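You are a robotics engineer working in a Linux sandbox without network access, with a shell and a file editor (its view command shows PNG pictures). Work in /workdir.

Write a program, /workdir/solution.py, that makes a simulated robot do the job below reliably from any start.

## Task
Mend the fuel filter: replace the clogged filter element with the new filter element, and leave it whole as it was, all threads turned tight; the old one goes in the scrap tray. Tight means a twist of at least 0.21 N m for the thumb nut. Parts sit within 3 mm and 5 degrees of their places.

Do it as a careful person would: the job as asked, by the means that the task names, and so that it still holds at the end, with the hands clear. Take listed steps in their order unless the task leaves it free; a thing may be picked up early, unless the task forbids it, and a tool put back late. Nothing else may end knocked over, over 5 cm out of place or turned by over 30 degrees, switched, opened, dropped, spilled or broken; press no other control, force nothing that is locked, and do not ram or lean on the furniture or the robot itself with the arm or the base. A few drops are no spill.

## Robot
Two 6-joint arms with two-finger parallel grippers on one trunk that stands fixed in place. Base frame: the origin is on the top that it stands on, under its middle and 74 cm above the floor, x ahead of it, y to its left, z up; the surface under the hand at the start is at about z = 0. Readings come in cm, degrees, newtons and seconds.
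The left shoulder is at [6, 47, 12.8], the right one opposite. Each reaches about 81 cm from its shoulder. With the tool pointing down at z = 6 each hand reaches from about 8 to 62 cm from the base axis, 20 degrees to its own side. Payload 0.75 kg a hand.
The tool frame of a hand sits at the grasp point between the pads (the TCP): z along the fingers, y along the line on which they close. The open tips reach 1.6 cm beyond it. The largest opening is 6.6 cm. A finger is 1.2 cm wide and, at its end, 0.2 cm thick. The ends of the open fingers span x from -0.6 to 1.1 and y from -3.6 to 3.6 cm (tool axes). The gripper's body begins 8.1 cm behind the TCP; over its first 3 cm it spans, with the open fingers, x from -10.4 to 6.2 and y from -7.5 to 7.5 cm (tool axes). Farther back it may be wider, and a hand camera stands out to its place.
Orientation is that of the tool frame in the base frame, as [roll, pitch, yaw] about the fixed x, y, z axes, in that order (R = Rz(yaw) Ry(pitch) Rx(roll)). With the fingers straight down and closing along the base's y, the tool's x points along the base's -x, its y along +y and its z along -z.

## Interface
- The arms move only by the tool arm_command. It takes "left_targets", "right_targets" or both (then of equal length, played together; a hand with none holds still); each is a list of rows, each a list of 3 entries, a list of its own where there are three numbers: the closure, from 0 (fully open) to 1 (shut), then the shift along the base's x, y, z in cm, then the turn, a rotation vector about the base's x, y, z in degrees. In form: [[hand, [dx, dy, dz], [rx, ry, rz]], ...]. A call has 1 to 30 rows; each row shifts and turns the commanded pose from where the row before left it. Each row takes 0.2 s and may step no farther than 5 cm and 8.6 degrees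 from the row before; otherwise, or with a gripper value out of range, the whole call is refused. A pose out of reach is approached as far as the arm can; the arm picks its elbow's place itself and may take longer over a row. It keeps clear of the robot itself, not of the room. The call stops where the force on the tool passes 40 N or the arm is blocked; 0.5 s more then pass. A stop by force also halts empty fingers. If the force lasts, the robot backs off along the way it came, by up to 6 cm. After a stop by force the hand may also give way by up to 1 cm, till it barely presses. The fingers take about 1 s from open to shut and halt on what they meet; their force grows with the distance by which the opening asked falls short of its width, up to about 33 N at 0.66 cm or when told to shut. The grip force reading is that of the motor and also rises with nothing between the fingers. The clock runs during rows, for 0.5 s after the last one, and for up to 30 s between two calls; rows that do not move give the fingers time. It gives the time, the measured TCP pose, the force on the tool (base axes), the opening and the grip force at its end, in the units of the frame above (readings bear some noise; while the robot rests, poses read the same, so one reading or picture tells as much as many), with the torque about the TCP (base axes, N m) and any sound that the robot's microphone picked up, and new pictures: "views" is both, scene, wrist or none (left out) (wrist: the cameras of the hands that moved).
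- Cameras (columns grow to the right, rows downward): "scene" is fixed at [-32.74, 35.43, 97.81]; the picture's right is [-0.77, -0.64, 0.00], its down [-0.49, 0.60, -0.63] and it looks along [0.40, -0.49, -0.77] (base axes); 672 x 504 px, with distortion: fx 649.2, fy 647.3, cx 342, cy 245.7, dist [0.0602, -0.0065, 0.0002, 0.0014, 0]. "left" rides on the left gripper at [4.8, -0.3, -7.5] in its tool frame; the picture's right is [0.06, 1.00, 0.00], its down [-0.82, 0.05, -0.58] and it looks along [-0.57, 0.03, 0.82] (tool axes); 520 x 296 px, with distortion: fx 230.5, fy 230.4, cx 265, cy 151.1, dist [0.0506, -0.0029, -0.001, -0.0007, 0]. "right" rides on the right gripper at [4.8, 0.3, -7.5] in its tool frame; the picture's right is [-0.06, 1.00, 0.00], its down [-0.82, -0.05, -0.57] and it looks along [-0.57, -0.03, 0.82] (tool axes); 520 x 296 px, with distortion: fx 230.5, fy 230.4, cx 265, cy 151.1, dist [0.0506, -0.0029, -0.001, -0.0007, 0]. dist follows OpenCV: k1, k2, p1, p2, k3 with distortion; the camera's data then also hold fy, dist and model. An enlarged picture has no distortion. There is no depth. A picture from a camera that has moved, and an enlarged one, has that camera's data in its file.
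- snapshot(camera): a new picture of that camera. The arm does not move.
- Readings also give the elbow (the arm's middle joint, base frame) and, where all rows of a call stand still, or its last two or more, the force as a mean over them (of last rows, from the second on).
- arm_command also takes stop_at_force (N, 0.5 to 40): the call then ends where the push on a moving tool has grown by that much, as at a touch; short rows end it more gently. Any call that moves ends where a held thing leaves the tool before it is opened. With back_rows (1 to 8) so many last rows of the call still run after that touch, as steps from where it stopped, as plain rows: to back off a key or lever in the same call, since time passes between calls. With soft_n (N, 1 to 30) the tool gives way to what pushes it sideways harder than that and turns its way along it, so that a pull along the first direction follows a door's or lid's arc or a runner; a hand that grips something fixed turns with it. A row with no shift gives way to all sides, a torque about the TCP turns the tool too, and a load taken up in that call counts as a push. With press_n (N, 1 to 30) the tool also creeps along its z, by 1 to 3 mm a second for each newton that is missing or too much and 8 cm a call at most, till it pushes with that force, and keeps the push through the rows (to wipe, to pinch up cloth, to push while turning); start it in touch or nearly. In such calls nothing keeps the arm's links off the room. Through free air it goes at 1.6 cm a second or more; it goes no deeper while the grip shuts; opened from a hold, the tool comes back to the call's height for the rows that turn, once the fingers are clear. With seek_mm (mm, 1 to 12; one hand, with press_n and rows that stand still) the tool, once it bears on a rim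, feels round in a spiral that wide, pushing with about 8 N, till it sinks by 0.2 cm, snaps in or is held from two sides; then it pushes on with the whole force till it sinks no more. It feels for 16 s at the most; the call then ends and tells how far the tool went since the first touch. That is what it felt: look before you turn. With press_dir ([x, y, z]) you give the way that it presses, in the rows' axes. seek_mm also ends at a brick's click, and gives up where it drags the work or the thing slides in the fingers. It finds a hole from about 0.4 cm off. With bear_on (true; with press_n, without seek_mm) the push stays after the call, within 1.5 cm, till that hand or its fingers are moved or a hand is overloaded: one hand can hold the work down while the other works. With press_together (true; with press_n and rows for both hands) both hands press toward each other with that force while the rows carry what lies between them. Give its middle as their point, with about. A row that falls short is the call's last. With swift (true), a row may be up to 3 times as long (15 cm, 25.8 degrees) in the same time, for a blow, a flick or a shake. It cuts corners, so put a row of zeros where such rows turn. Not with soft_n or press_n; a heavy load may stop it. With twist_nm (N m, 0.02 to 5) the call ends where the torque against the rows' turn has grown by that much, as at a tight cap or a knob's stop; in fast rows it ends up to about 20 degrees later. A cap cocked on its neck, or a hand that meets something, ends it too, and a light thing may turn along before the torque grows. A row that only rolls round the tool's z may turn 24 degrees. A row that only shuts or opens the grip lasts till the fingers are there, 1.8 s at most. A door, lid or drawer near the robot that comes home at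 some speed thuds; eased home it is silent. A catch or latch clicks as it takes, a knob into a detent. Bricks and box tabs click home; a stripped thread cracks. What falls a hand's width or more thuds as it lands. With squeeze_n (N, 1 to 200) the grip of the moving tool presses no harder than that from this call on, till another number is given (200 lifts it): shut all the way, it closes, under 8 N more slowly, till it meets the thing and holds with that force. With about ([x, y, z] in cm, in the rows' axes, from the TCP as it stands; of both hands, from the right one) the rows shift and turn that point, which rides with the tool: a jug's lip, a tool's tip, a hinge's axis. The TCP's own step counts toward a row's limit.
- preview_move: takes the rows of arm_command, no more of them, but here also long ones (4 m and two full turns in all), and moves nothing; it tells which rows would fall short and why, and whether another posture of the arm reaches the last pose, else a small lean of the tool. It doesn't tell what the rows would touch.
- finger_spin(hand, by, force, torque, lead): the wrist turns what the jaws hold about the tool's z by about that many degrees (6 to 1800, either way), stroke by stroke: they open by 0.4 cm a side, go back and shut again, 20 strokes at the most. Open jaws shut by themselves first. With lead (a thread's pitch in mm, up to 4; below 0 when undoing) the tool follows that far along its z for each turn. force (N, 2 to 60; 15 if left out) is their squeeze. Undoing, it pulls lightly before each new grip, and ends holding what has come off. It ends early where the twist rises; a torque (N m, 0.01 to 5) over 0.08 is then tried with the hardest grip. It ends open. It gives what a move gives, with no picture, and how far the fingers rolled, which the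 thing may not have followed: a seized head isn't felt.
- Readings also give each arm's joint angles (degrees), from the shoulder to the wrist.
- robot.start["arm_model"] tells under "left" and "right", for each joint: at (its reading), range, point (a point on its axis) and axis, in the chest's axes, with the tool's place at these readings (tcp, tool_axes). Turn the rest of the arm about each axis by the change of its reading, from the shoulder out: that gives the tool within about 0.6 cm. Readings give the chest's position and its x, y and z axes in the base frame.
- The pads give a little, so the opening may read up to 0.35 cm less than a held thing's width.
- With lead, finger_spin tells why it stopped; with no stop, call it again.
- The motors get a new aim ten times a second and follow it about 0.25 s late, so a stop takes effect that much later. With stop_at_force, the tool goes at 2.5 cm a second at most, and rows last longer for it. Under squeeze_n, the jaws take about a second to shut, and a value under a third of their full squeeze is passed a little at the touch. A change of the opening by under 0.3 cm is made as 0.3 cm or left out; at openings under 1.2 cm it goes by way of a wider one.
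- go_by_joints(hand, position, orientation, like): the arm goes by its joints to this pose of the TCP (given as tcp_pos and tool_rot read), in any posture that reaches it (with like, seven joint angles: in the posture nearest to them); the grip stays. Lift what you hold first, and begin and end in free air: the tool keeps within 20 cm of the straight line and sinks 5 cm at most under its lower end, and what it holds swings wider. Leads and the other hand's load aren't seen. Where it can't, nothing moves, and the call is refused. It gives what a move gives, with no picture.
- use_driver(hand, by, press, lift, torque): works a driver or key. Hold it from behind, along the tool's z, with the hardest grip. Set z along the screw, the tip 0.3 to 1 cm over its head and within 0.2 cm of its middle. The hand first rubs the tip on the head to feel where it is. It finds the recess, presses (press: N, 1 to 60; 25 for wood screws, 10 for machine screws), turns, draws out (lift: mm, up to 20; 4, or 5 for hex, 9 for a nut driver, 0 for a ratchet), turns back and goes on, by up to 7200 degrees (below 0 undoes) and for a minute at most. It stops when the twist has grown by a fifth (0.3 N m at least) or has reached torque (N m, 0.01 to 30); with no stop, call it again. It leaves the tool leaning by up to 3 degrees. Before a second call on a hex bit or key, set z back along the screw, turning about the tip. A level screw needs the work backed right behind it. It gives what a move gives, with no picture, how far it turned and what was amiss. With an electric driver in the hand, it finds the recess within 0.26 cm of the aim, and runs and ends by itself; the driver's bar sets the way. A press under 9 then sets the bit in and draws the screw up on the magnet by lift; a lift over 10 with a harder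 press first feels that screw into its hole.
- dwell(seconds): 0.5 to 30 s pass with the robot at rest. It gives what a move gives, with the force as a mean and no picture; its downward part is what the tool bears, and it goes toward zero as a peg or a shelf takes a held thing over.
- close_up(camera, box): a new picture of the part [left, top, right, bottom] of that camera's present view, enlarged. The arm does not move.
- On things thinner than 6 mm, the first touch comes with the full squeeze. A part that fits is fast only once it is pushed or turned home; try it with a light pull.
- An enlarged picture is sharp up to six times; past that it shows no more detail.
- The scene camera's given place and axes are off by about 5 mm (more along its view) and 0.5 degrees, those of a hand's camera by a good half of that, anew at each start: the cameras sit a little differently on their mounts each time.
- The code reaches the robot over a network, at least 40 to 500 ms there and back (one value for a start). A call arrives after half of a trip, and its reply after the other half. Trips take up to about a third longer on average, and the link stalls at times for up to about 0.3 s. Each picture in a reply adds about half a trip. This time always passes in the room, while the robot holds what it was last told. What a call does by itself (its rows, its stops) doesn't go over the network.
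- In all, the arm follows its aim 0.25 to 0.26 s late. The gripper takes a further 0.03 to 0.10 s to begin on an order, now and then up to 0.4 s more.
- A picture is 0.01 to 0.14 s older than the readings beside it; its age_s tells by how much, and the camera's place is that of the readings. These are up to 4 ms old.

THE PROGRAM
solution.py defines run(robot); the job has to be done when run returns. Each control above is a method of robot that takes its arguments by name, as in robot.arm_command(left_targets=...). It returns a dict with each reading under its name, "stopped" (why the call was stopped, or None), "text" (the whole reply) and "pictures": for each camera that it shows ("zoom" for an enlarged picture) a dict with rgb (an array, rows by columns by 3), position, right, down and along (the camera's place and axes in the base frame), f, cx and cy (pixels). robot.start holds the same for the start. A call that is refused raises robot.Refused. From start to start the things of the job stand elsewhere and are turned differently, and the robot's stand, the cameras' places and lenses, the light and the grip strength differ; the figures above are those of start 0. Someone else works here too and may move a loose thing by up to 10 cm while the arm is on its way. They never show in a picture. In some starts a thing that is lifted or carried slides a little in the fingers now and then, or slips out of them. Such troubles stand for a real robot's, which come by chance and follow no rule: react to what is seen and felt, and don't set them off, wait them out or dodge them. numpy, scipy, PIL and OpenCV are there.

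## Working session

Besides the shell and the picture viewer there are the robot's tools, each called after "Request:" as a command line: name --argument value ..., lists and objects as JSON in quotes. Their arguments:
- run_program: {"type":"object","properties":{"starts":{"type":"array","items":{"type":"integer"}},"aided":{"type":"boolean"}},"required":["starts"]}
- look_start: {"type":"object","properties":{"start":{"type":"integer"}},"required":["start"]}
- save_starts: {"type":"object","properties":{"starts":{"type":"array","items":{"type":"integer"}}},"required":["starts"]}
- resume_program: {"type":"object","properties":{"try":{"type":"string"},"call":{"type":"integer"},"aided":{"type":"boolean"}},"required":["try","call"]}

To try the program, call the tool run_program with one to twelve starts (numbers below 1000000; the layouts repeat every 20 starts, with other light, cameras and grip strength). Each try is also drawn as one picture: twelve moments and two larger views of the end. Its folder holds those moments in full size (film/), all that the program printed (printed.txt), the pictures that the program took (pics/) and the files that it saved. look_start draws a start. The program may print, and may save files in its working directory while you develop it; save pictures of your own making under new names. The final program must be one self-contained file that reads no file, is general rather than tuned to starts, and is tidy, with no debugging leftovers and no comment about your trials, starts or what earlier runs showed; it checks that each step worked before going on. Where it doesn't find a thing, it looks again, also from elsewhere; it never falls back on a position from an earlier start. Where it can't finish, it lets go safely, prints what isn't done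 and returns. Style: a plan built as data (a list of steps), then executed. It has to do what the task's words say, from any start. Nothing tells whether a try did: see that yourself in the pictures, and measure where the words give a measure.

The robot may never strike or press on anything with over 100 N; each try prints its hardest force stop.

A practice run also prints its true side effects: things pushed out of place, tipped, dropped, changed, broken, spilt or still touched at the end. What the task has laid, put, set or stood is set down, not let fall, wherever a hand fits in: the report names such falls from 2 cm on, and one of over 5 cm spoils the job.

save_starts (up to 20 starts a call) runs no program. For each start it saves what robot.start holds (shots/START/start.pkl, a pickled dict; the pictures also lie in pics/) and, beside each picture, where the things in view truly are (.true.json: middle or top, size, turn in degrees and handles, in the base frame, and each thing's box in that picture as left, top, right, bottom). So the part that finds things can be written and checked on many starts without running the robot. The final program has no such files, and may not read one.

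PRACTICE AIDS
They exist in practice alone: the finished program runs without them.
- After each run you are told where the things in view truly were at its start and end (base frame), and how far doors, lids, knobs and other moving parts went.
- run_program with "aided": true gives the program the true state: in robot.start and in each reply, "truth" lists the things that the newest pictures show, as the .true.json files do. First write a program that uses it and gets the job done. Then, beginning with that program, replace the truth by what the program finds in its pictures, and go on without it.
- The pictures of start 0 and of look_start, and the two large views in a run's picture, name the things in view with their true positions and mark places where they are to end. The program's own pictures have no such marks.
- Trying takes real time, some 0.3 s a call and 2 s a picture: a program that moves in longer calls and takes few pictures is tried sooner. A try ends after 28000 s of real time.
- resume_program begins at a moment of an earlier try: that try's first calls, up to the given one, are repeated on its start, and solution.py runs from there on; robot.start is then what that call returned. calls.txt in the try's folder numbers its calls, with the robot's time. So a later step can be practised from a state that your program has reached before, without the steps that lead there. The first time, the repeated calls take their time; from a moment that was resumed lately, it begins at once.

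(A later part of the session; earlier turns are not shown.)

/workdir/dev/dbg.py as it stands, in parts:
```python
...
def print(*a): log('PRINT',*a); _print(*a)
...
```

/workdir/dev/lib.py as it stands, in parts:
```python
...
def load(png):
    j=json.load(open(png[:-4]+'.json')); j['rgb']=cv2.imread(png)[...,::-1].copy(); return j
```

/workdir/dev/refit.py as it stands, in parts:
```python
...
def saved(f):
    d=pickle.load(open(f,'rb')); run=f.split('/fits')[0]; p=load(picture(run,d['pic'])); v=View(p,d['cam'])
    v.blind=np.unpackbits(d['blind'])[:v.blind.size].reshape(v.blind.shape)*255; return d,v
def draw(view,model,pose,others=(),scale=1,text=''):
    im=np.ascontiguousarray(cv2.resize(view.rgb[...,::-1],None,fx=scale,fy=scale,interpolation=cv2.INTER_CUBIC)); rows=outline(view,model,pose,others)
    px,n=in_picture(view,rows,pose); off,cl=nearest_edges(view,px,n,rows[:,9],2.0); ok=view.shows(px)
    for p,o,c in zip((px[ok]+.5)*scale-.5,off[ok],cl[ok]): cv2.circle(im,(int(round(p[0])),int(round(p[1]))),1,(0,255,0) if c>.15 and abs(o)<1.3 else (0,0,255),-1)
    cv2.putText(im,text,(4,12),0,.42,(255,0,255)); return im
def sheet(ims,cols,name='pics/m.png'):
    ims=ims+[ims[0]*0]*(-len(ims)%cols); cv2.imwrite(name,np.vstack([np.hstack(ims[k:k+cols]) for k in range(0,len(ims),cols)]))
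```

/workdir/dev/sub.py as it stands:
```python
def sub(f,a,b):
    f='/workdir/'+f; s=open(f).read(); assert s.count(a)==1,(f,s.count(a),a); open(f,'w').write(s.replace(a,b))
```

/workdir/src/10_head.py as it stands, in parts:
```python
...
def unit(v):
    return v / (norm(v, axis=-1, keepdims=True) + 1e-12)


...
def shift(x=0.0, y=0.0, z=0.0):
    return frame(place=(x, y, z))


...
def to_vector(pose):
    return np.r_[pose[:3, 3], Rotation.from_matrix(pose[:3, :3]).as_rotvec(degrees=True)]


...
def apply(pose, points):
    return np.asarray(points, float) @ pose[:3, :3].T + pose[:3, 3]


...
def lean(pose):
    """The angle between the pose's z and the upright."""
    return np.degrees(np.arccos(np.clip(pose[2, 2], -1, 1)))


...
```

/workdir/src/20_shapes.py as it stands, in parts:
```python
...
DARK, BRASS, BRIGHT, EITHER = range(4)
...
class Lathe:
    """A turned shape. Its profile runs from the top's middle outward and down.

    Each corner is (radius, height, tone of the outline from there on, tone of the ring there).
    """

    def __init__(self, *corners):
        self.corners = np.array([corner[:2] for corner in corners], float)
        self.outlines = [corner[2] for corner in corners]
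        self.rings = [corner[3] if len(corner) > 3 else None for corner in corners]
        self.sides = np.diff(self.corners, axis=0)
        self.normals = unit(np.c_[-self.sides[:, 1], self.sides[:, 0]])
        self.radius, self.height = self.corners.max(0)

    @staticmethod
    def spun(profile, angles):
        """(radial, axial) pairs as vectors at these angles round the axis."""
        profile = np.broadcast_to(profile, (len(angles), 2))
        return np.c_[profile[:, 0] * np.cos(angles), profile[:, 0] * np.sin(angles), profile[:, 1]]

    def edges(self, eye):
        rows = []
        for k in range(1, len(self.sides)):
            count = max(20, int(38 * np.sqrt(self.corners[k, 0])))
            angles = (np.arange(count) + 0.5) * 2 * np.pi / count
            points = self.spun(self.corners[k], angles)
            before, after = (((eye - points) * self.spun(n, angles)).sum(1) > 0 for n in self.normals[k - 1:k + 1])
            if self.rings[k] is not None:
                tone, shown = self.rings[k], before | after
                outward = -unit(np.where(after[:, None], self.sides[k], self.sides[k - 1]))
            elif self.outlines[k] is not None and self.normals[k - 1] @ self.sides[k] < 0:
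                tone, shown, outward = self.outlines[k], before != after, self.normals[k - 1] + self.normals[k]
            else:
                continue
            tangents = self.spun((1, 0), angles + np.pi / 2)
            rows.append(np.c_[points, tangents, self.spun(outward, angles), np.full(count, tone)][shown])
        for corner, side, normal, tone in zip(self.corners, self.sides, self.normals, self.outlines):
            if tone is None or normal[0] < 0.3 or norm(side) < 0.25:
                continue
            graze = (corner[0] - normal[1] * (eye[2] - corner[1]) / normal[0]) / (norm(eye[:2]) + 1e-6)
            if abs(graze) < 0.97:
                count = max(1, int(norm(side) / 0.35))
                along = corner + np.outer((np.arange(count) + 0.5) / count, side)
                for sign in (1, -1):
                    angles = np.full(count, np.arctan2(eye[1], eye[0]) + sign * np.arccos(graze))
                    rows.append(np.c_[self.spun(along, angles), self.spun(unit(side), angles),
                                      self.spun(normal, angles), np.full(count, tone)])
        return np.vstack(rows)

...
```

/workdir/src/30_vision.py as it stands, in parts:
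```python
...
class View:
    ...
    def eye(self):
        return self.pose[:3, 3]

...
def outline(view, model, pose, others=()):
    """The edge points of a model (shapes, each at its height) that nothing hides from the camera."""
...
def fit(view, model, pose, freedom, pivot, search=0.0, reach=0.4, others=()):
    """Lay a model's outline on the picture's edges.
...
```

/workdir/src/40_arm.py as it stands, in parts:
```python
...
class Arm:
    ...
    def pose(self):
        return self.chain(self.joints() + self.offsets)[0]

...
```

```bash
cd /workdir; cat src/70*; cat dev/dbg.py; cat dev/mock.py; cat dev/lib.py dev/refit.py dev/t2.py; cat dev/lg.sh
```

```text
# ---------------------------------------------------------------- the job

TURNED = [turn(z=yaw) for yaw in range(0, 180, 15)]
MOST_MOVES = 6


class Job:
    """The steps of the job. Each may be run again after a Trouble, and goes on from how things stand."""

    def __init__(self, robot):
        link = Link(robot)
        self.bench, self.scene = Bench(), Camera(link)
        self.hands = [Hand(link, side, self.bench) for side in ("left", "right")]
        self.main, self.thread = None, None

    def use(self, hand):
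        """Get the other hand out of this one's way, and have this one measured."""
        for other in self.hands:
            if other is not hand:
                other.park()
        if hand.filter is None and self.bench.filter is not None:
            hand.calibrate()
        return hand

    def nearest(self, point):
        """The hand that holds something; else the nearer one, or a measured one if that is near enough."""
        return min(self.hands, key=lambda hand: (hand.part is None, norm(point[:2] - hand.arm.shoulder[:2]) +
                                                 20 * (hand.filter is None)))

    # ---- finding

    def outlooks(self, near=None):
        """Pictures of the table from ever more places."""
        if near is not None:
            hand = self.use(self.nearest(near[:3, 3]))
            hand.travel(hand.vantage((*near[:2, 3], 0), 10, 22))
            yield hand.look()
        for hand in self.hands:
            hand.park()
        yield self.scene.look()
        for radius, angles in ((24, (80, 50, 110, 20, -20)), (42, (10, 45, 80))):
            for hand in self.hands:
                for angle in angles:
                    way = heading(-angle * np.sign(hand.arm.shoulder[1]))
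                    hand.travel(hand_pose(hand.arm.shoulder * (1, 1, 0) + radius * way + 31 * UP, bearing(way)))
                    yield hand.look()
                hand.park()

    def find_filter(self):
        self.bench.filter = None
        for view in self.outlooks():
            found = matches(view, FILTER_PIECES, TURNED[::2])
            if found and found[0].score > 0.45:
                self.bench.filter = found[0].pose
                self.main = self.use(self.nearest(self.bench.filter[:3, 3]))
                self.thread = Thread(self.main, self.bench.parts["nut"])
                if view.pose is self.scene.stand:
                    seen, true = (apply(pose, (0, 0, 7)) - view.eye for pose in (found[0].pose, self.bench.filter))
                    self.scene.stand = shift(*view.eye) @ swing(seen, true) @ shift(*-view.eye) @ view.pose
                    view.pose = self.scene.stand
                    self.bench.table.add(view)
                return
        raise Trouble("the filter was not found")

    def map_table(self):
        hand, middle = self.main, self.bench.filter[:3, 3]
        for back, roll in ((6, 90), (6, -90), (24, 0)):
            hand.travel(hand.vantage(middle, back, 27, roll))
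            self.bench.table.add(hand.look())

    def find_tray(self, near=None):
        for view in self.outlooks(near):
            found = matches(view, TRAY_PIECES, TURNED)
            if found and found[0].score > 0.55:
                self.bench.tray = found[0].pose
                return
        raise Trouble("the scrap tray was not found")

    def clues(self, part):
        """The points at which a lost part may be, the likeliest first."""
        perch = apply(self.bench.filter, (0, 0, part.seat + part.shape.height / 2))
        if part.pose is not None and self.bench.on_filter(part.pose):
            yield perch
        postures = [pose for lean in part.leans for pose in part.postures(lean, 45)]
        for view in self.outlooks(part.pose):
            found = matches(view, part.pieces, postures, self.bench.pieces())
            ranks = [match.score - 0.04 * np.clip(-self.bench.table.room(match.pose[:3, 3]), 0, 5) for match in found]
            yield from [part.middle(found[k].pose) for k in np.argsort(ranks)[::-1][:2] if ranks[k] > 0.4]
        yield perch

    def find(self, key):
        """Look for a part until a hand has seen it from close by."""
        part, tried = self.bench.parts[key], []
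        for near in self.clues(part):
            if all(norm(near - other) > 2.5 for other in tried):
                tried.append(near)
                if self.use(self.nearest(near)).inspect(part, near):
                    if key == "nut" and apart(part.pose, self.bench.filter) < 1.2:
                        part.state = ON_FILTER
                    return
        raise Trouble(f"the {part.name} was not found")

    # ---- moving parts

    def next_move(self, part, goals, suits):
        """The hand, grip and place of the first move on the easiest way that brings a part to one of the goals.

        The last move is made with a hand and a grip that suit. Before that, the part may be set down and taken anew.
        """
        holds = [(hand, grip) for hand in self.hands for grip in part.grips]

        def efforts(place):
            stances = [hand.stance(part, place, grip.hold) for hand, grip in holds]
            return [stance.effort + (hand.filter is None) / 2 if stance else np.inf
                    for stance, (hand, _) in zip(stances, holds)]

        if part.state == IN_HAND:
            holds = [(hand, hand.grip) for hand in self.hands if hand.part is part] + holds
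            table = [[0] + [np.inf] * (len(holds) - 1)]
        else:
            table = [efforts(part.pose if part.state == LOOSE else self.bench.filter @ shift(z=part.seat))]
        table += [np.where([suits(*hold) for hold in holds], efforts(goal), np.inf) for goal in goals]
        places = [None] + goals
        if np.min(np.add(table[0], table[1:])) > 14:
            postures = [pose for lean in (0, 90) for pose in part.postures(lean, 45)]
            stops = [spot @ posture for spot in self.bench.free_spots(5, 9) for posture in postures]
            table, places = table + [efforts(stop) for stop in stops], places + stops
        pairs = np.array(table)[:, None] + np.array(table)
        totals, nexts, _ = dijkstra(pairs.min(2) + 8, indices=range(1, len(goals) + 1), min_only=True,
                                    return_predecessors=True)
        if np.isinf(totals[0]):
            raise Trouble(f"no hand can move the {part.name}")
        return *holds[pairs[0, nexts[0]].argmin()], places[nexts[0]]

    def fetch(self, key, goals, suits=lambda hand, grip: True):
        """Get a part into a hand so that it can be put at one of the goals(). Returns that hand and that goal."""
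        part = self.bench.parts[key]
        for _ in range(MOST_MOVES):
            if part.state == LOST:
                self.find(key)
            if key == "nut" and part.state == ON_FILTER:
                self.use(self.main)
                self.thread.undo()
            places = goals()
            hand, grip, place = self.next_move(part, places, suits)
            measured = hand.filter is not None
            self.use(hand)
            if not measured:
                continue
            if part.state != IN_HAND:
                hand.take(part, grip)
            if any(place is goal for goal in places):
                return hand, place
            hand.set_down(place)
            if not hand.inspect(part, part.middle(part.pose)):
                part.state = LOST
        raise Trouble(f"the {part.name} could not be brought into the right grip")

    # ---- the steps

    def unscrew(self):
        if self.bench.parts["nut"].state == ON_FILTER:
            self.thread.undo()

    def set_aside(self, key):
        part, main = self.bench.parts[key], self.main

        def handy_spot():
            for spot in self.bench.free_spots():
                if 20 < norm(spot[:2, 3] - main.arm.shoulder[:2]) < 50:
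                    if main.stance(part, spot, part.upright.hold, range(-45, 46, 15)):
                        return [spot]
            raise Trouble(f"there is no room for the {part.name}")

        hand, spot = self.fetch(key, handy_spot)
        hand.set_down(spot)

    def scrap(self, key):
        part = self.bench.parts[key]

        def tray_spots():
            spots = [self.bench.tray @ shift(x, 0, TRAY_FLOOR) for x in (0, 1.5, -1.5)]
            return spots + [spots[0] @ pose for pose in part.postures(90, 180)]

        self.fetch(key, tray_spots)
        self.find_tray(self.bench.tray)
        hand, spot = self.fetch(key, tray_spots)
        hand.set_down(spot)
        self.find_tray(self.bench.tray)
        if not hand.measure(part, 2.0) or not self.bench.in_tray(part.middle(part.pose), 2.0):
            part.state = LOST
            raise Trouble(f"the {part.name} is not in the tray")

    def mount(self, key):
        part = self.bench.parts[key]
        hand, _ = self.fetch(key, lambda: [self.bench.filter @ shift(z=part.seat)],
                             lambda hand, grip: 0 <= grip.tilt <= 30)
        entry = STUD_TOP + 0.8 - part.seat
        hand.insert(hand.offer(hand.filter @ shift(z=part.seat), entry), entry, 0.55)
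        hand.let_go(ON_FILTER)
        if not hand.seated(part):
            part.state = LOST
            raise Trouble(f"the {part.name} does not sit as it should")

    def start_nut(self):
        self.fetch("nut", lambda: [self.bench.filter @ shift(z=STUD_TOP)],
                   lambda hand, grip: hand is self.main and grip.tilt == 0)
        self.thread.start()

    def tighten(self):
        nut = self.bench.parts["nut"]
        if nut.state != ON_FILTER:
            self.start_nut()
        if apart(self.main.arm.pose(), self.main.filter) > 1:
            self.main.approach(nut, nut.upright, rolls=[0])
        self.thread.do_up()
        self.main.arm.grip(OPEN_WIDTH)
        if not self.main.seated(nut):
            raise Trouble("the thumb nut is not down on the cover")

    def empty_hands(self):
        for key, part in self.bench.parts.items():
            if part.state == IN_HAND:
                self.set_aside(key)

    def withdraw(self):
        for hand in self.hands:
            if not hand.part:
                hand.arm.grip(OPEN_WIDTH)
                hand.park()


Step = namedtuple("Step", "title action parts", defaults=[()])

PLAN = [
    Step("find and measure the filter", Job.find_filter),
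    Step("look for free room on the table", Job.map_table),
    Step("find the scrap tray", Job.find_tray),
    Step("find the new element", Job.find, ["new"]),
    Step("unscrew the thumb nut", Job.unscrew),
    Step("set the thumb nut aside", Job.set_aside, ["nut"]),
    Step("set the cover aside", Job.set_aside, ["cover"]),
    Step("put the clogged element in the scrap tray", Job.scrap, ["old"]),
    Step("put the new element in", Job.mount, ["new"]),
    Step("put the cover on", Job.mount, ["cover"]),
    Step("start the thumb nut on its thread", Job.start_nut),
    Step("turn the thumb nut tight", Job.tighten),
]
ENDING = [
    Step("set down what the hands hold", Job.empty_hands),
    Step("take the hands away", Job.withdraw),
]
ATTEMPTS = 6


def carry_out(job, step):
    for _ in range(ATTEMPTS):
        try:
            step.action(job, *step.parts)
            return True
        except Trouble as trouble:
            print(f"{step.title}: {trouble}")
    return False


def run(robot):
    job, left = Job(robot), list(PLAN)
    while left and carry_out(job, left[0]):
        left.pop(0)
    left += [step for step in ENDING if not carry_out(job, step)]
    if left:
        print("Not done:", "; ".join(step.title for step in left))
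    else:
        print("Done: the filter is whole and tight with the new element, and the old one is in the scrap tray.")
import time as _time, pickle as _pickle, os as _os
_LOG=open('log.txt','a'); np.set_printoptions(precision=2,suppress=True,linewidth=220)
_L={}
_print=print
def log(*a): _print(f"[{_L['link'].reply['clock']:.0f}s #{_L.get('n',0)}]" if 'link' in _L else '',*[round(float(x),2) if isinstance(x,(float,np.floating)) else x for x in a],file=_LOG,flush=True)
_call=Link.call
def _c(self,name,**k):
    _L['link']=self; _L['n']=_L.get('n',0)+1
    r=_call(self,name,**k)
    if r.get('stopped'): log('STOPPED',name,r['stopped'])
    for key in r:
        if 'sound' in key or 'heard' in key: log('SOUND',key,r[key])
    if name not in('arm_command','close_up','snapshot','dwell'): log(name,k,[l for l in r['text'].split('\n') if not l.startswith(('left','right','chest','clock'))])
    if name in('close_up','snapshot'): _L['pic']=_L['n']
    return r
Link.call=_c
_fit=fit
def fit(view,model,pose,freedom,pivot=0.0,search=0.0,reach=0.4,others=()):
    f=_fit(view,model,pose,freedom,pivot,search,reach,others)
    _os.makedirs('fits',exist_ok=True); _L['k']=_L.get('k',0)+1; name=f"fits/{_L.get('pic',0):03d}_{_L['k']:03d}"
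    im=np.ascontiguousarray(view.rgb[...,::-1]); rows=outline(view,model,f.pose,others)
    if len(rows):
        px,n=in_picture(view,rows,f.pose); off,cl=nearest_edges(view,px,n,rows[:,9],2.0); ok=view.shows(px)
        for p,o,c in zip(px[ok],off[ok],cl[ok]): cv2.circle(im,(int(round(p[0])),int(round(p[1]))),1,(0,255,0) if c>.15 and abs(o)<1.3 else (0,0,255),-1)
    cv2.putText(im,f'{f.support:.2f} {f.count}',(80,12),0,.4,(255,0,255)); cv2.imwrite(name+'.jpg',im)
    names={id(v):k for k,v in globals().items() if isinstance(v,(Lathe,Flat))}
    _pickle.dump(dict(pic=_L.get('pic',0),cam=view.pose,K=view.matrix,dist=view.distortion,blind=np.packbits(view.blind>0),model=[(names.get(id(s),'F'),z) for s,z in model],pose=pose,freedom=freedom,pivot=pivot,search=search,reach=reach,
        others=[(names.get(id(s)),p) for s,p in others],out=f.pose,support=f.support,truth=_L['link'].reply.get('truth') if 'link' in _L else None),open(name+'.pkl','wb'))
    return f
def truth(name):
    for t in _L['link'].reply.get('truth',[]):
        if t['name']==name: return t
_NAMES={'thumb nut':'thumb nut','cover':'filter cover','clogged element':'clogged filter element','new element':'new filter element'}
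def _tr(part):
    t=truth(_NAMES[part.name])
    return 'true -' if not t else f"true {t['centre']} tilt {t.get('tilt')}"
def _mid(part,pose): return apply(pose,(0,0,part.shape.height/2))
def _wrap(cls,name,after=None,before=None):
    f=getattr(cls,name)
    def g(self,*a,**k):
        if before: before(self,*a,**k)
        r=f(self,*a,**k)
        if after: after(self,r,*a,**k)
        return r
    setattr(cls,name,g)
_seen={}
def _watch(self,r,name,**k):
    if 'truth' in r and name in('snapshot','close_up'):
        for t in r['truth']:
            c=np.array(t.get('centre',t.get('top'))); o=_seen.get(t['name']); _seen[t['name']]=c
            if o is not None and norm(c-o)>.25 and t['name'] not in [_NAMES[h.part.name] for h in _L['job'].hands if h.part]: log('   TRUTH moved',t['name'],o,'->',c,'tilt',t.get('tilt'))
_wrap(Link,'call',_watch)
def _job(self,r,robot):
    _L['job']=self; _L['link']=self.scene.link
    for t in robot.start.get('truth',[]): _seen[t['name']]=np.array(t.get('centre',t.get('top')))
_wrap(Job,'__init__',_job)
_print=print
def print(*a): log('PRINT',*a); _print(*a)
_co=carry_out
def carry_out(job,step):
    log('=====',step.title)
    try: _pickle.dump(_state(job),open(f"state_{_L.get('n',0)}.pkl",'wb'))
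    except Exception as e: log('no state',e)
    return _co(job,step)
def _state(job):
    b=job.bench; key={id(p):k for k,p in b.parts.items()}
    return dict(bench=dict(filter=b.filter,tray=b.tray),bare=b.table.bare,parts={k:{n:v for n,v in vars(p).items() if n not in('shape','pieces')} for k,p in b.parts.items()},stand=job.scene.stand,
      hands=[dict(filter=h.filter,hold=h.hold,part=key.get(id(h.part)),arm={n:v for n,v in vars(h.arm).items() if n!='link'}) for h in job.hands],main=job.hands.index(job.main) if job.main else None,length=job.thread.length if job.thread else 0)
_fit2=fit
def fit(view,model,pose,freedom,pivot=0.0,search=0.0,reach=0.4,others=()):
    f=_fit2(view,model,pose,freedom,pivot,search,reach,others); _L['fit']=f; _L['d']=change(pose@shift(z=pivot),f.pose@shift(z=pivot)); _L.setdefault('fits',[]).append((round(float(f.support),2),_L['d'].round(2).tolist())); return f
def _fs(): return f"sup {_L['fit'].support:.2f} d {_L['d']}"
_wrap(Calibration,'add_filter',lambda s,r,v,f: log('  cal filter',round(f.support,2),f.count,'state',s.state,'misfit',abs(s.misfit(s.state)[21:]).max()))
_wrap(Calibration,'add_fingers',lambda s,r,v,f: log('  cal fingers',_fs()))
_wrap(Hand,'calibrate',lambda s,r: log(' calibrated',s.arm.side,s.filter[:3,3],yaw_of(s.filter),'true',truth('filter cover')))
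_wrap(Hand,'measure',lambda s,r,p,d: log('  measure',p.name,d,r,_fs(),_mid(p,p.pose),_tr(p)))
_wrap(Hand,'measure_hold',lambda s,r: log('  hold',s.part.name,_fs(),_mid(s.part,s.arm.pose()@s.hold),'tilt',lean(s.arm.pose()@s.hold),_tr(s.part)))
_wrap(Hand,'seated',lambda s,r,p: log('  seated',p.name,r,_L['fits'][-2:],_tr(p)))
_wrap(Hand,'travel',lambda s,r,g: log('  travel',s.arm.side,g[:3,3],'tilt',round(180-lean(g)),'j6',round(s.arm.joints()[5]),'err',change(g,s.arm.pose())))
_wrap(Hand,'settle',lambda s,r,g,w=0: log('  settle',change(g,s.arm.pose()),'F',s.arm.value('contact_force')))
_wrap(Hand,'close_on',lambda s,r,p,h: log(' closed',p.name,s.arm.value('width'),s.arm.value('grip_force')))
_wrap(Hand,'let_go',lambda s,r,st,p: log(' let go',p[:3,3]))
def _lo(s,g,*a,**k): _L['lo']=(g,[])
def _lo2(s,r,g,*a,**k):
    R=np.array(_L.pop('lo')[1]); log('  lower ->',r,'n',len(R),'lat max',norm(R[:,:2],axis=1).max(),'end',R[-1,:3],'Fz',R[:,5].round().astype(int).tolist(),'Fxy',R[-1,3:5],'slack',s.arm.slack)
_wrap(Hand,'lower',_lo2,_lo)
def _fo(s,r,*a,**k):
    if 'lo' in _L: _L['lo'][1].append(np.r_[change(_L['lo'][0],s.pose())[:3],s.value('contact_force')])
_wrap(Arm,'follow',_fo)
def _ro(s,r,angle,*a,**k):
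    if s.closure==1: log('  roll',round(angle),'j6',round(s.joints()[5]),s.pose()[:3,3],'lean',np.degrees(s.pose()[:2,2]),'F',s.value('contact_force'),'Mz',float(s.value('moment')[2]),'w',s.value('width'))
_wrap(Arm,'roll',_ro)
_wrap(Thread,'comes_off',lambda s,r: log('  comes off',r,s.arm.pose()[2,3]))
_wrap(Job,'find_tray',lambda s,r: log(' tray',s.bench.tray[:3,3],yaw_of(s.bench.tray),truth('scrap')))
def _map(s,r):
    cv2.imwrite('table.png',cv2.resize(s.bench.table.bare[::-1,::-1]*255,None,fx=2,fy=2,interpolation=0))
_wrap(Job,'map_table',_map)
_ma=matches
def matches(view,pieces,postures,*a,**k):
    r=_ma(view,pieces,postures,*a,**k); log('  matches',[(round(float(m.score),2),m.pose[:2,3].round(1).tolist()) for m in r[:3]]); return r
# kinematic dry run: perfect sight, simple contacts.  usage: mock.py starts...
exec(open('/workdir/dev/tfind.py').read().split("if __name__")[0])
import traceback
NAMES={'nut':'thumb nut','cover':'filter cover','old':'clogged filter element','new':'new filter element'}
class Refused(Exception): pass
class Mock:
    Refused=Refused
    def __init__(s,n):
        s.start=pickle.load(open(f'/workdir/shots/{n}/start.pkl','rb')); T=truths(n); T.update({k:v for k,v in truths((n+20)%40).items() if k not in T}); s.T=T
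        s.link=Link(s); s.A={k:Arm(s.link,k) for k in('left','right')}; [setattr(a,'span',a.span+.7) for a in s.A.values()]; s.cmd={k:a.aim for k,a in s.A.items()}; s.q={k:a.joints() for k,a in s.A.items()}
        s.F=shift(*T['thumb nut']['centre'][:2])@turn(z=T['thumb nut']['yaw']); s.tray=shift(*T['scrap']['top'][:2])@turn(z=T['scrap']['yaw'])
        s.parts=Bench().parts
        for k,p in s.parts.items(): p.pose=s.F@shift(z=p.seat)
        s.parts['new'].pose=shift(*T['new filter element']['centre'][:2]); s.held={'left':None,'right':None}; s.w={'left':6.6,'right':6.6}; s.t=0; s.n=0; s.pics=0; s.turns=0; s.trace=[]; s.low=9
    def reply(s):
        r=dict(clock=s.t,stopped=None,text='')
        for k,a in s.A.items():
            p=a.chain(s.q[k])[0]; j=np.zeros(7); j[JOINTS]=s.q[k]
            r.update({k+'_tcp_pos':p[:3,3].tolist(),k+'_tool_rot':Rotation.from_matrix(p[:3,:3]).as_euler('xyz',degrees=True).tolist(),k+'_joint angles':j.tolist(),k+'_width':s.w[k],k+'_grip_force':0,k+'_contact_force':[0,0,s.f.get(k,0)],k+'_moment':[0,0,max(0,-s.turns*.02)]})
        return r
    f={}
    def arm_command(s,left_targets=None,right_targets=None,**o):
        k='left' if left_targets else 'right'; rows=left_targets or right_targets; a=s.A[k]; assert len(rows)<=30; s.n+=1; s.t+=.2*len(rows)+.8; s.f={}
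        for c,d,r in rows:
            assert norm(d)<=5 and (norm(r)<=8.6 or (norm(r)<=24 and norm(d)==0 and abs(unit(np.array(r))@s.cmd[k][:3,2])>.999)),(d,r)
            s.cmd[k]=changed(s.cmd[k],np.r_[d,r]); q=a.solve(s.cmd[k],s.q[k]); assert q is not None,('unreach',s.cmd[k][:3,3],s.q[k])
            reach=norm(apply(a.chain(q)[0],a.wrist)[:2]-a.shoulder[:2]); q=q+np.array([0,.034*reach-.55,.7,0,0,0]); sl=np.array([.25,.7,.6,.2,.15,.3])
            q=np.clip(s.q[k],q-sl,q+sl); P=a.chain(q)[0]; h=s.held[k]
            if h:
                p,H=h; foot=(P@H)[:3,3]; on=norm(foot[:2]-s.F[:2,3])<1; lo=(p.seat if on else .4 if norm(foot[:2]-s.tray[:2,3])<5 else 0); hi=99
                if p is s.parts['nut'] and on:
                    if s.turns<2250 or (foot[2]<13.45 and (q[5]-s.q[k][5])*a.roll_sign>1): s.turns=min(2260,s.turns-(q[5]-s.q[k][5])*a.roll_sign)
                    lo=12.6+.8*s.turns/2250; hi=lo if s.turns<2250 else 99
                z=np.clip(foot[2],lo,hi)
                if z!=foot[2]: s.f={k:25*(z-foot[2])}; q=a.solve(shift(z=z-foot[2])@P,q); P=a.chain(q)[0]
                p.pose=P@H
            s.q[k]=q; s.trace.append((k,P))
            L=s.T.get('leaflet')
            if L:
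                x=apply(inv(shift(*L['centre'][:2])@turn(z=L['yaw']))@P,HAND); ins=(abs(x[:,0])<22)&(abs(x[:,1])<11)
                if ins.any(): s.low=min(s.low,(x[ins,2]-np.clip((x[ins,1]+9.65)*1.6,0,26.5)).min())
            if c==1 and not h:
                s.w[k]=0
                for p in s.parts.values():
                    if norm(apply(P,(0,0,1.2))-apply(p.pose,(0,0,p.pinch)))<.8: s.held[k]=(p,inv(P)@p.pose); s.w[k]=p.width; break
            elif c<1: s.held[k]=None; s.w[k]=6.6*(1-c)
        return s.reply()
    def snapshot(s,camera): s.pics+=1; s.n+=1; return dict(s.reply(),pictures={camera:s.start['pictures'][camera]})
    def close_up(s,camera,box): s.pics+=1; s.n+=1; return dict(s.reply(),pictures={'zoom':s.start['pictures'][camera]})
def fit(view,model,pose,freedom,pivot=0.0,search=0.0,reach=0.4,others=()):
    if model[0][0] is PLATE: pose=R.F
    for p in R.parts.values():
        if model[0][0] is p.shape: pose=shift(*(p.pose[:3,3]-pose[:3,3]))@pose
    return Fit(pose,np.eye(6)*400,.9,100)
def matches(view,pieces,postures,*a):
    return [Match(.8,R.F if pieces is FILTER_PIECES else R.tray if pieces is TRAY_PIECES else [shift(*p.pose[:3,3]) for p in R.parts.values() if p.pieces is pieces][0])]
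def _add(self,view):
    g=self.grid; ok=(norm(g-R.F[:3,3],axis=2)>8.5)&(norm(g,axis=2)>7)&(g[...,0]>R.F[0,3]-27)
    for k,t in R.T.items():
        x=apply(inv(shift(*t.get('centre',t.get('top'))[:2])@turn(z=t['yaw'])),g); ok&=~((abs(x[...,0])<t['size'][0]/2+1)&(abs(x[...,1])<t['size'][1]/2+1))
    self.bare=np.uint8(ok)
Table.add=_add
_take=Hand.take
def take(s,p,h,*a,**k): _take(s,p,h,*a,**k); out.append(f"{s.arm.side[0]}{180-lean(h):.0f}")
Hand.take=take
_sd=Hand.set_down
def sd(s,p,*a,**k): _sd(s,p,*a,**k); out.append(f"({p[0,3]:.0f},{p[1,3]:.0f})j{s.arm.joints()[5]:.0f}")
Hand.set_down=sd
if __name__=='__main__':
  for n in map(int,sys.argv[1:]):
    R=Mock(n); out=[]; t0=time.time()
    try: run(R)
    except Exception: traceback.print_exc(limit=-3)
    print(n,f'{R.t:.0f}s {R.n} calls {R.pics} pics, leaflet {R.low:.1f}, cpu {time.time()-t0:.0f}',*out,flush=True)
import glob,json,pickle,os,sys
exec(''.join(open(f).read() for f in sorted(glob.glob('/workdir/src/*.py'))))
np.set_printoptions(precision=2,suppress=True,linewidth=200)
def load(png):
    j=json.load(open(png[:-4]+'.json')); j['rgb']=cv2.imread(png)[...,::-1].copy(); return j
exec(open('/workdir/dev/lib.py').read())
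def picture(run,n):
    # the n-th call's picture
    names=[l.split() for l in open(f'{run}/calls.txt')]; k=sum(1 for l in names[:n] if l[-1] in('snapshot','close_up'))
    return sorted(f for f in glob.glob(f'{run}/pics/*.png') if not os.path.basename(f).startswith('000'))[k-1]
def saved(f):
    d=pickle.load(open(f,'rb')); run=f.split('/fits')[0]; p=load(picture(run,d['pic'])); v=View(p,d['cam'])
    v.blind=np.unpackbits(d['blind'])[:v.blind.size].reshape(v.blind.shape)*255; return d,v
def draw(view,model,pose,others=(),scale=1,text=''):
    im=np.ascontiguousarray(cv2.resize(view.rgb[...,::-1],None,fx=scale,fy=scale,interpolation=cv2.INTER_CUBIC)); rows=outline(view,model,pose,others)
    px,n=in_picture(view,rows,pose); off,cl=nearest_edges(view,px,n,rows[:,9],2.0); ok=view.shows(px)
    for p,o,c in zip((px[ok]+.5)*scale-.5,off[ok],cl[ok]): cv2.circle(im,(int(round(p[0])),int(round(p[1]))),1,(0,255,0) if c>.15 and abs(o)<1.3 else (0,0,255),-1)
    cv2.putText(im,text,(4,12),0,.42,(255,0,255)); return im
def sheet(ims,cols,name='pics/m.png'):
    ims=ims+[ims[0]*0]*(-len(ims)%cols); cv2.imwrite(name,np.vstack([np.hstack(ims[k:k+cols]) for k in range(0,len(ims),cols)]))
exec(open('/workdir/dev/refit.py').read())
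ims=[]
for f in sorted(glob.glob('runs/029*/fits/*.pkl')):
    d=pickle.load(open(f,'rb'))
    if d['model'][0][0]=='COVER' and d['freedom'][1]==0.1 and d['freedom'][0]==0.3:
        d,v=saved(f); v.rgb=(255*(v.rgb/255)**.6).astype(np.uint8); ims.append(draw(v,[(COVER,0)],d['pose'],scale=2)[:,240:800])
sheet(ims[:6],3)
#!/bin/bash
# lg.sh RUN [from-pattern] [count]
sed 's/  */ /g;s/\[ /[/g;s/ \]/]/g' runs/$1*/log.txt | awk -v p="$2" 'p==""||f||$0~p{f=1;print}' | head -${3:-60} | cut -c1-${4:-210}
```

```bash
cd /workdir; python3 dev/t2.py; ls runs | tail -30; cat dev/tfind.py; cat dev/sub.py
```

```text
016_start5
017_start9
018_start9
019_start9
020_start9
021_start9
022_start9
024_start0
025_start0
026_start0
027_start0
027_start2
027_start9
028_start0
028_start2
028_start9
029_start40
029_start41
029_start43
029_start44
029_start45
029_start46
029_start47
029_start48
029_start50
029_start51
029_start53
029_start59
030_start47
031_start0
exec(open('/workdir/dev/lib.py').read())
import time
def truths(n):
    T={}
    for c in ('scene','left','right'):
        for t in json.load(open(f'/workdir/shots/{n}/pics/000_{c}.true.json'))['things']: T[t['name']]=t
    return T
def views(n):
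    s=pickle.load(open(f'/workdir/shots/{n}/start.pkl','rb'))
    class R: start=s
    L=Link(R()); return [Camera(L).view(s['pictures']['scene'])]+[Camera(L,Arm(L,k)).view(s['pictures'][k]) for k in('left','right')]
if __name__=='__main__':
  for n in map(int,sys.argv[1:]):
    T=truths(n); V=views(n); t0=time.time(); o=f'{n:2d}'
    for name,pc,post in (('thumb nut',FILTER_PIECES,[turn(z=a) for a in range(0,180,30)]),('new filter element',NEW_PIECES,[np.eye(4)]),('scrap',TRAY_PIECES,[turn(z=a) for a in range(0,180,30)])):
        c=np.array(T[name].get('centre',T[name].get('top'))[:2]) if name in T else np.zeros(2)
        o+=' |'
        for v in V:
            M=matches(v,pc,post); d=[norm(m.pose[:2,3]-c) for m in M]
            g=[(m.score,e) for m,e in zip(M,d) if e<4]; b=[m.score for m,e in zip(M,d) if e>=4]
            o+=(f' {g[0][0]:.2f}({g[0][1]:.1f})' if g else ' ---------')+(f'/{b[0]:.2f}' if b else '/----')
    print(o,f'{time.time()-t0:.0f}s',flush=True)
def sub(f,a,b):
    f='/workdir/'+f; s=open(f).read(); assert s.count(a)==1,(f,s.count(a),a); open(f,'w').write(s.replace(a,b))
```

View /workdir/pics/m.png

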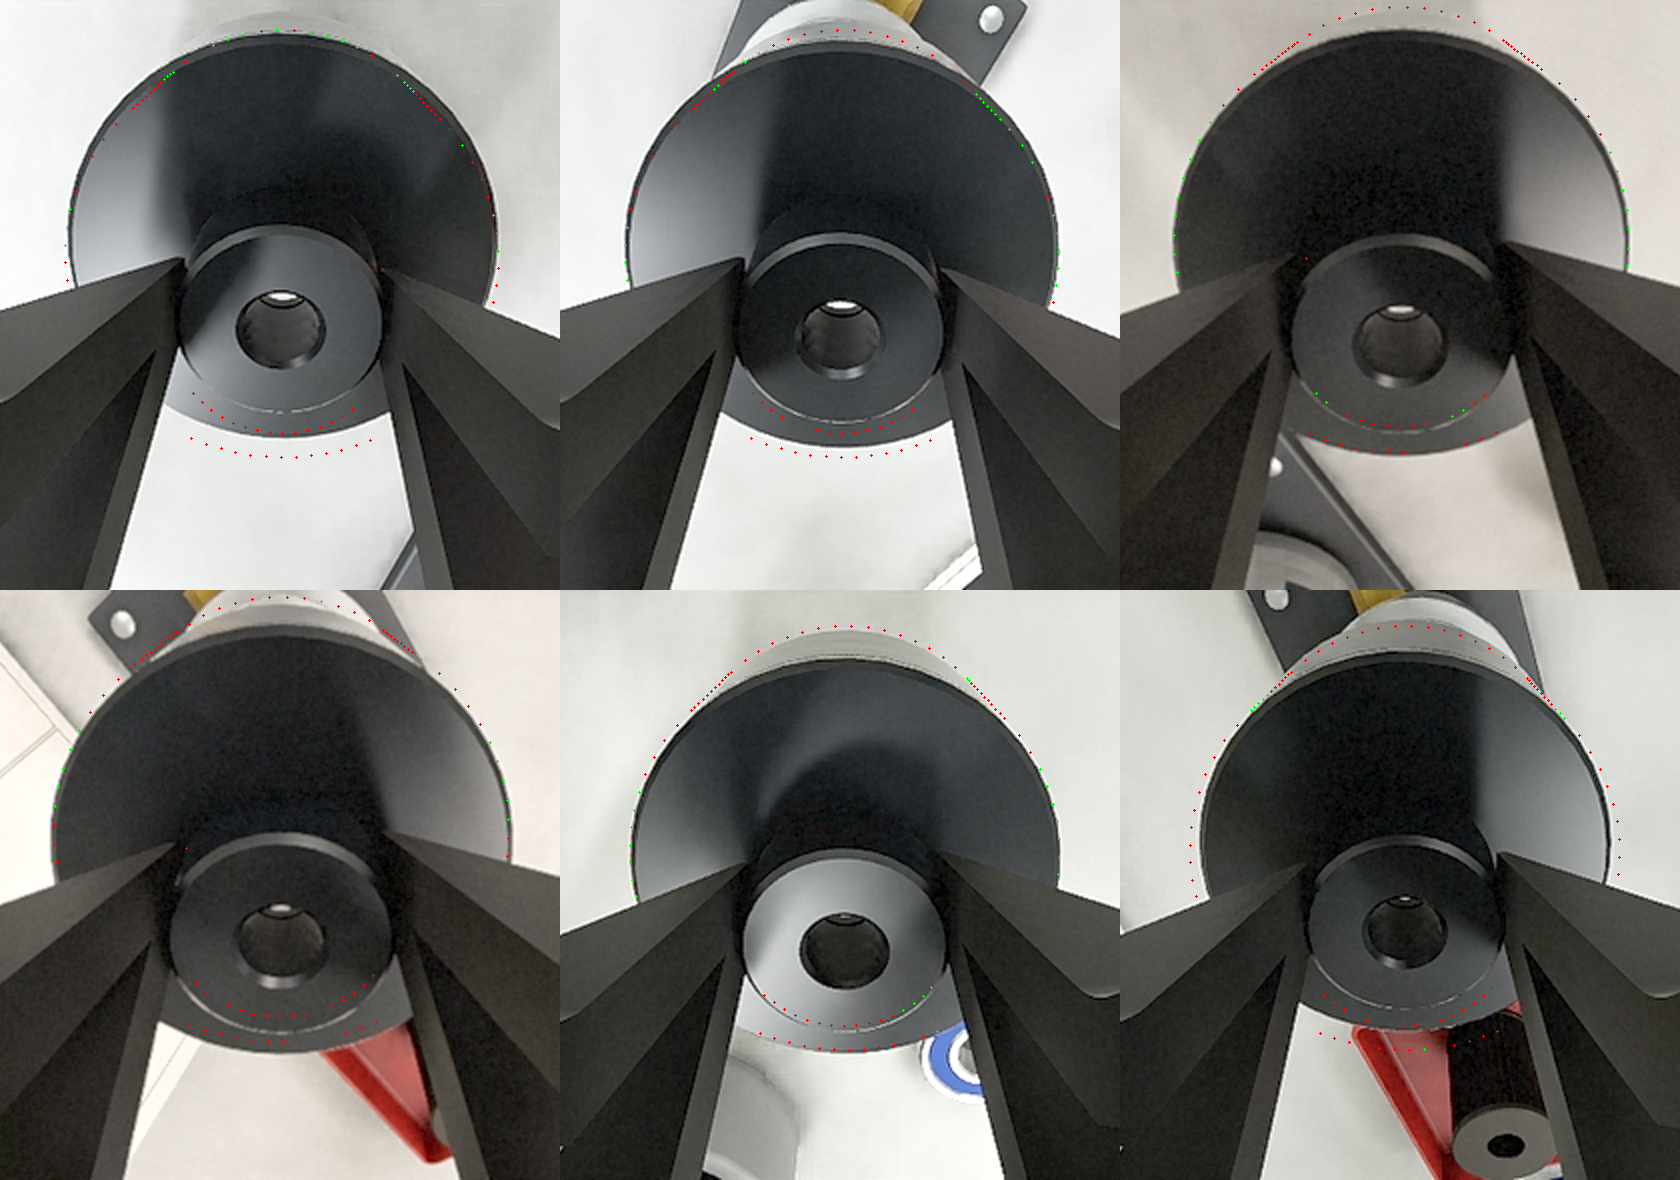

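```bash
cd /workdir; cat > /tmp/e.py <<'EOF'
exec(open('/workdir/dev/sub.py').read())
f='src/20_shapes.py'
sub(f,'''    Each corner is (radius, height, tone of the outline from there on, tone of the ring there).
    """

    def __init__(self, *corners):
        self.corners = np.array([corner[:2] for corner in corners], float)
''','''    Each corner is (radius, height, tone of the outline from there on, tone of the ring there).
    A face seen at a slant whose sine is under gloss mirrors the room, and so is outside the outline.
    """

    def __init__(self, *corners, gloss=0.0):
        self.corners, self.gloss = np.array([corner[:2] for corner in corners], float), gloss
''')
sub(f,'''            before, after = (((eye - points) * self.spun(n, angles)).sum(1) > 0 for n in self.normals[k - 1:k + 1])
''','''            before, after = ((unit(eye - points) * self.spun(normal, angles)).sum(1) > self.gloss
                             for normal in self.normals[k - 1:k + 1])
''')
sub(f,'''            graze = (corner[0] - normal[1] * (eye[2] - corner[1]) / normal[0]) / (norm(eye[:2]) + 1e-6)
''','''            depth = self.gloss * norm(eye - (0, 0, corner[1])) - normal[1] * (eye[2] - corner[1])
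            graze = (corner[0] + depth / normal[0]) / (norm(eye[:2]) + 1e-6)
''')
EOF
python3 /tmp/e.py
cat > dev/t2.py <<'EOF'
exec(open('/workdir/dev/refit.py').read())
def cover(zs=4.02,R=3.7,ch=.15,rn=1.6,rh=.68,gloss=.2):
    return Lathe((0.6,3.6,None),(0.6,5.72,None),(rh,5.8,None,EITHER),(rn-.1,5.8,DARK),(rn,5.7,DARK),(rn,zs,None),(R-ch,zs,DARK),(R,zs-ch,DARK),(R,0,DARK),(3.4,0,None),(3.4,3.6,None),(0.6,3.6,None),gloss=gloss)
C=cover()
ims=[]
for f in sorted(glob.glob('runs/029*/fits/*.pkl')):
    d=pickle.load(open(f,'rb'))
    if d['model'][0][0]=='COVER' and d['freedom'][1]==0.1 and d['freedom'][0]==0.3:
        d,v=saved(f); F=fit(v,[(C,0)],d['pose'],(.3,.1,.3,1,4,1),shift(z=4.75),search=.8)
        t=[t for t in d['truth'] if t['name']=='filter cover']
        print(f[5:30],round(F.support,2),to_vector(inv(d['pose']@shift(z=4.75))@F.pose@shift(z=4.75)),'lean',round(lean(F.pose),1),apply(F.pose,(0,0,2.9)),[(x['centre'],x.get('tilt')) for x in t])
        v.rgb=(255*(v.rgb/255)**.6).astype(np.uint8); ims.append(draw(v,[(C,0)],F.pose,scale=2)[:,240:800])
sheet(ims[:6],3)
EOF
python3 dev/t2.py
```

```text
029_start41/fits/160_024. 0.88 [-0.23 -0.01 -0.27  0.08  0.7  -0.01] lean 1.4 [13.64 16.5   4.9 ] [([14.1, 16.6, 4.9], 1)]
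029_start41/fits/322_056. 0.76 [-0.16 -0.01 -0.09 -0.06  0.07  0.  ] lean 0.4 [26.72  5.06 18.4 ] [([27.2, 5.2, 18.3], 0)]
029_start43/fits/142_024. 0.85 [ 0.05 -0.01  0.07  0.08 -0.08 -0.01] lean 0.4 [ 14.98 -26.22   5.9 ] [([15.0, -26.5, 5.8], 0)]
029_start43/fits/275_035. 0.81 [ 0.1  -0.01  0.25  0.15  0.22 -0.  ] lean 0.3 [ 27.12 -14.69  18.98] [([27.1, -14.9, 18.9], 0)]
029_start45/fits/128_024. 0.84 [ 0.08  0.    0.04 -0.03  0.2   0.02] lean 0.3 [  1.36 -15.7    6.06] [([2.3, -15.5, 6.1], 0)]
029_start45/fits/274_035. 0.78 [ 0.07 -0.   -0.56 -0.    2.   -0.02] lean 2.3 [ 16.37 -15.15  18.18] [([17.2, -15.1, 18.1], 2)]
029_start46/fits/130_024. 0.88 [ 0.13 -0.    0.28  0.02 -0.22 -0.  ] lean 0.0 [13.39 -2.14  6.31] [([13.1, -1.9, 6.3], 0)]
029_start46/fits/284_056. 0.75 [ 0.12 -0.    0.25 -0.13 -0.23  0.01] lean 0.6 [27.38  5.06 18.69] [([27.1, 5.3, 18.6], 0)]
029_start47/fits/150_024. 0.84 [ 0.06 -0.03  0.07 -0.06 -0.09 -0.04] lean 0.4 [ -3.3  -12.53   6.26] [([-3.4, -12.8, 6.0], 0)]
029_start47/fits/339_035. 0.8 [-0.14 -0.02  0.1   0.23  0.55  0.02] lean 1.1 [12.51 -9.76 18.69] [([12.1, -10.0, 18.7], 1)]
029_start48/fits/129_024. 0.85 [ 0.12 -0.01  0.1  -0.09 -0.09  0.02] lean 0.4 [  4.32 -24.45   5.98] [([4.9, -24.6, 5.9], 0)]
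029_start50/fits/149_024. 0.76 [-0.08  0.01 -0.25 -0.02  0.73  0.  ] lean 1.4 [40.57 12.3   5.43] [([40.8, 12.4, 5.5], 1)]
029_start50/fits/325_056. 0.74 [-0.03  0.01 -0.1   0.02  0.63  0.  ] lean 1.3 [26.24  5.05 18.42] [([26.5, 5.0, 18.4], 1)]
029_start51/fits/141_024. 0.78 [ 0.05 -0.01 -0.08  0.04  0.25 -0.  ] lean 1.3 [40.33 11.8   5.92] [([39.7, 11.8, 5.7], 1)]
029_start51/fits/303_056. 0.8 [ 0.04 -0.01  0.3  -0.05 -0.23  0.  ] lean 1.1 [27.44  4.88 18.58] [([26.9, 5.1, 18.5], 1)]
029_start53/fits/135_024. 0.79 [ 0.02 -0.01  0.07  0.37  0.2   0.  ] lean 0.8 [ -4.55 -14.18   5.99] [([-4.1, -14.2, 5.9], 1)]
029_start59/fits/132_024. 0.81 [ 0.1  -0.04  0.22  0.05 -0.01 -0.  ] lean 0.5 [-0.1  16.19  6.07] [([-0.9, 16.2, 6.1], 0)]
029_start59/fits/299_056. 0.82 [-0.06 -0.06  0.13  0.13 -0.28  0.01] lean 0.2 [13.63  5.31 18.69] [([12.9, 5.4, 18.6], 0)]
```

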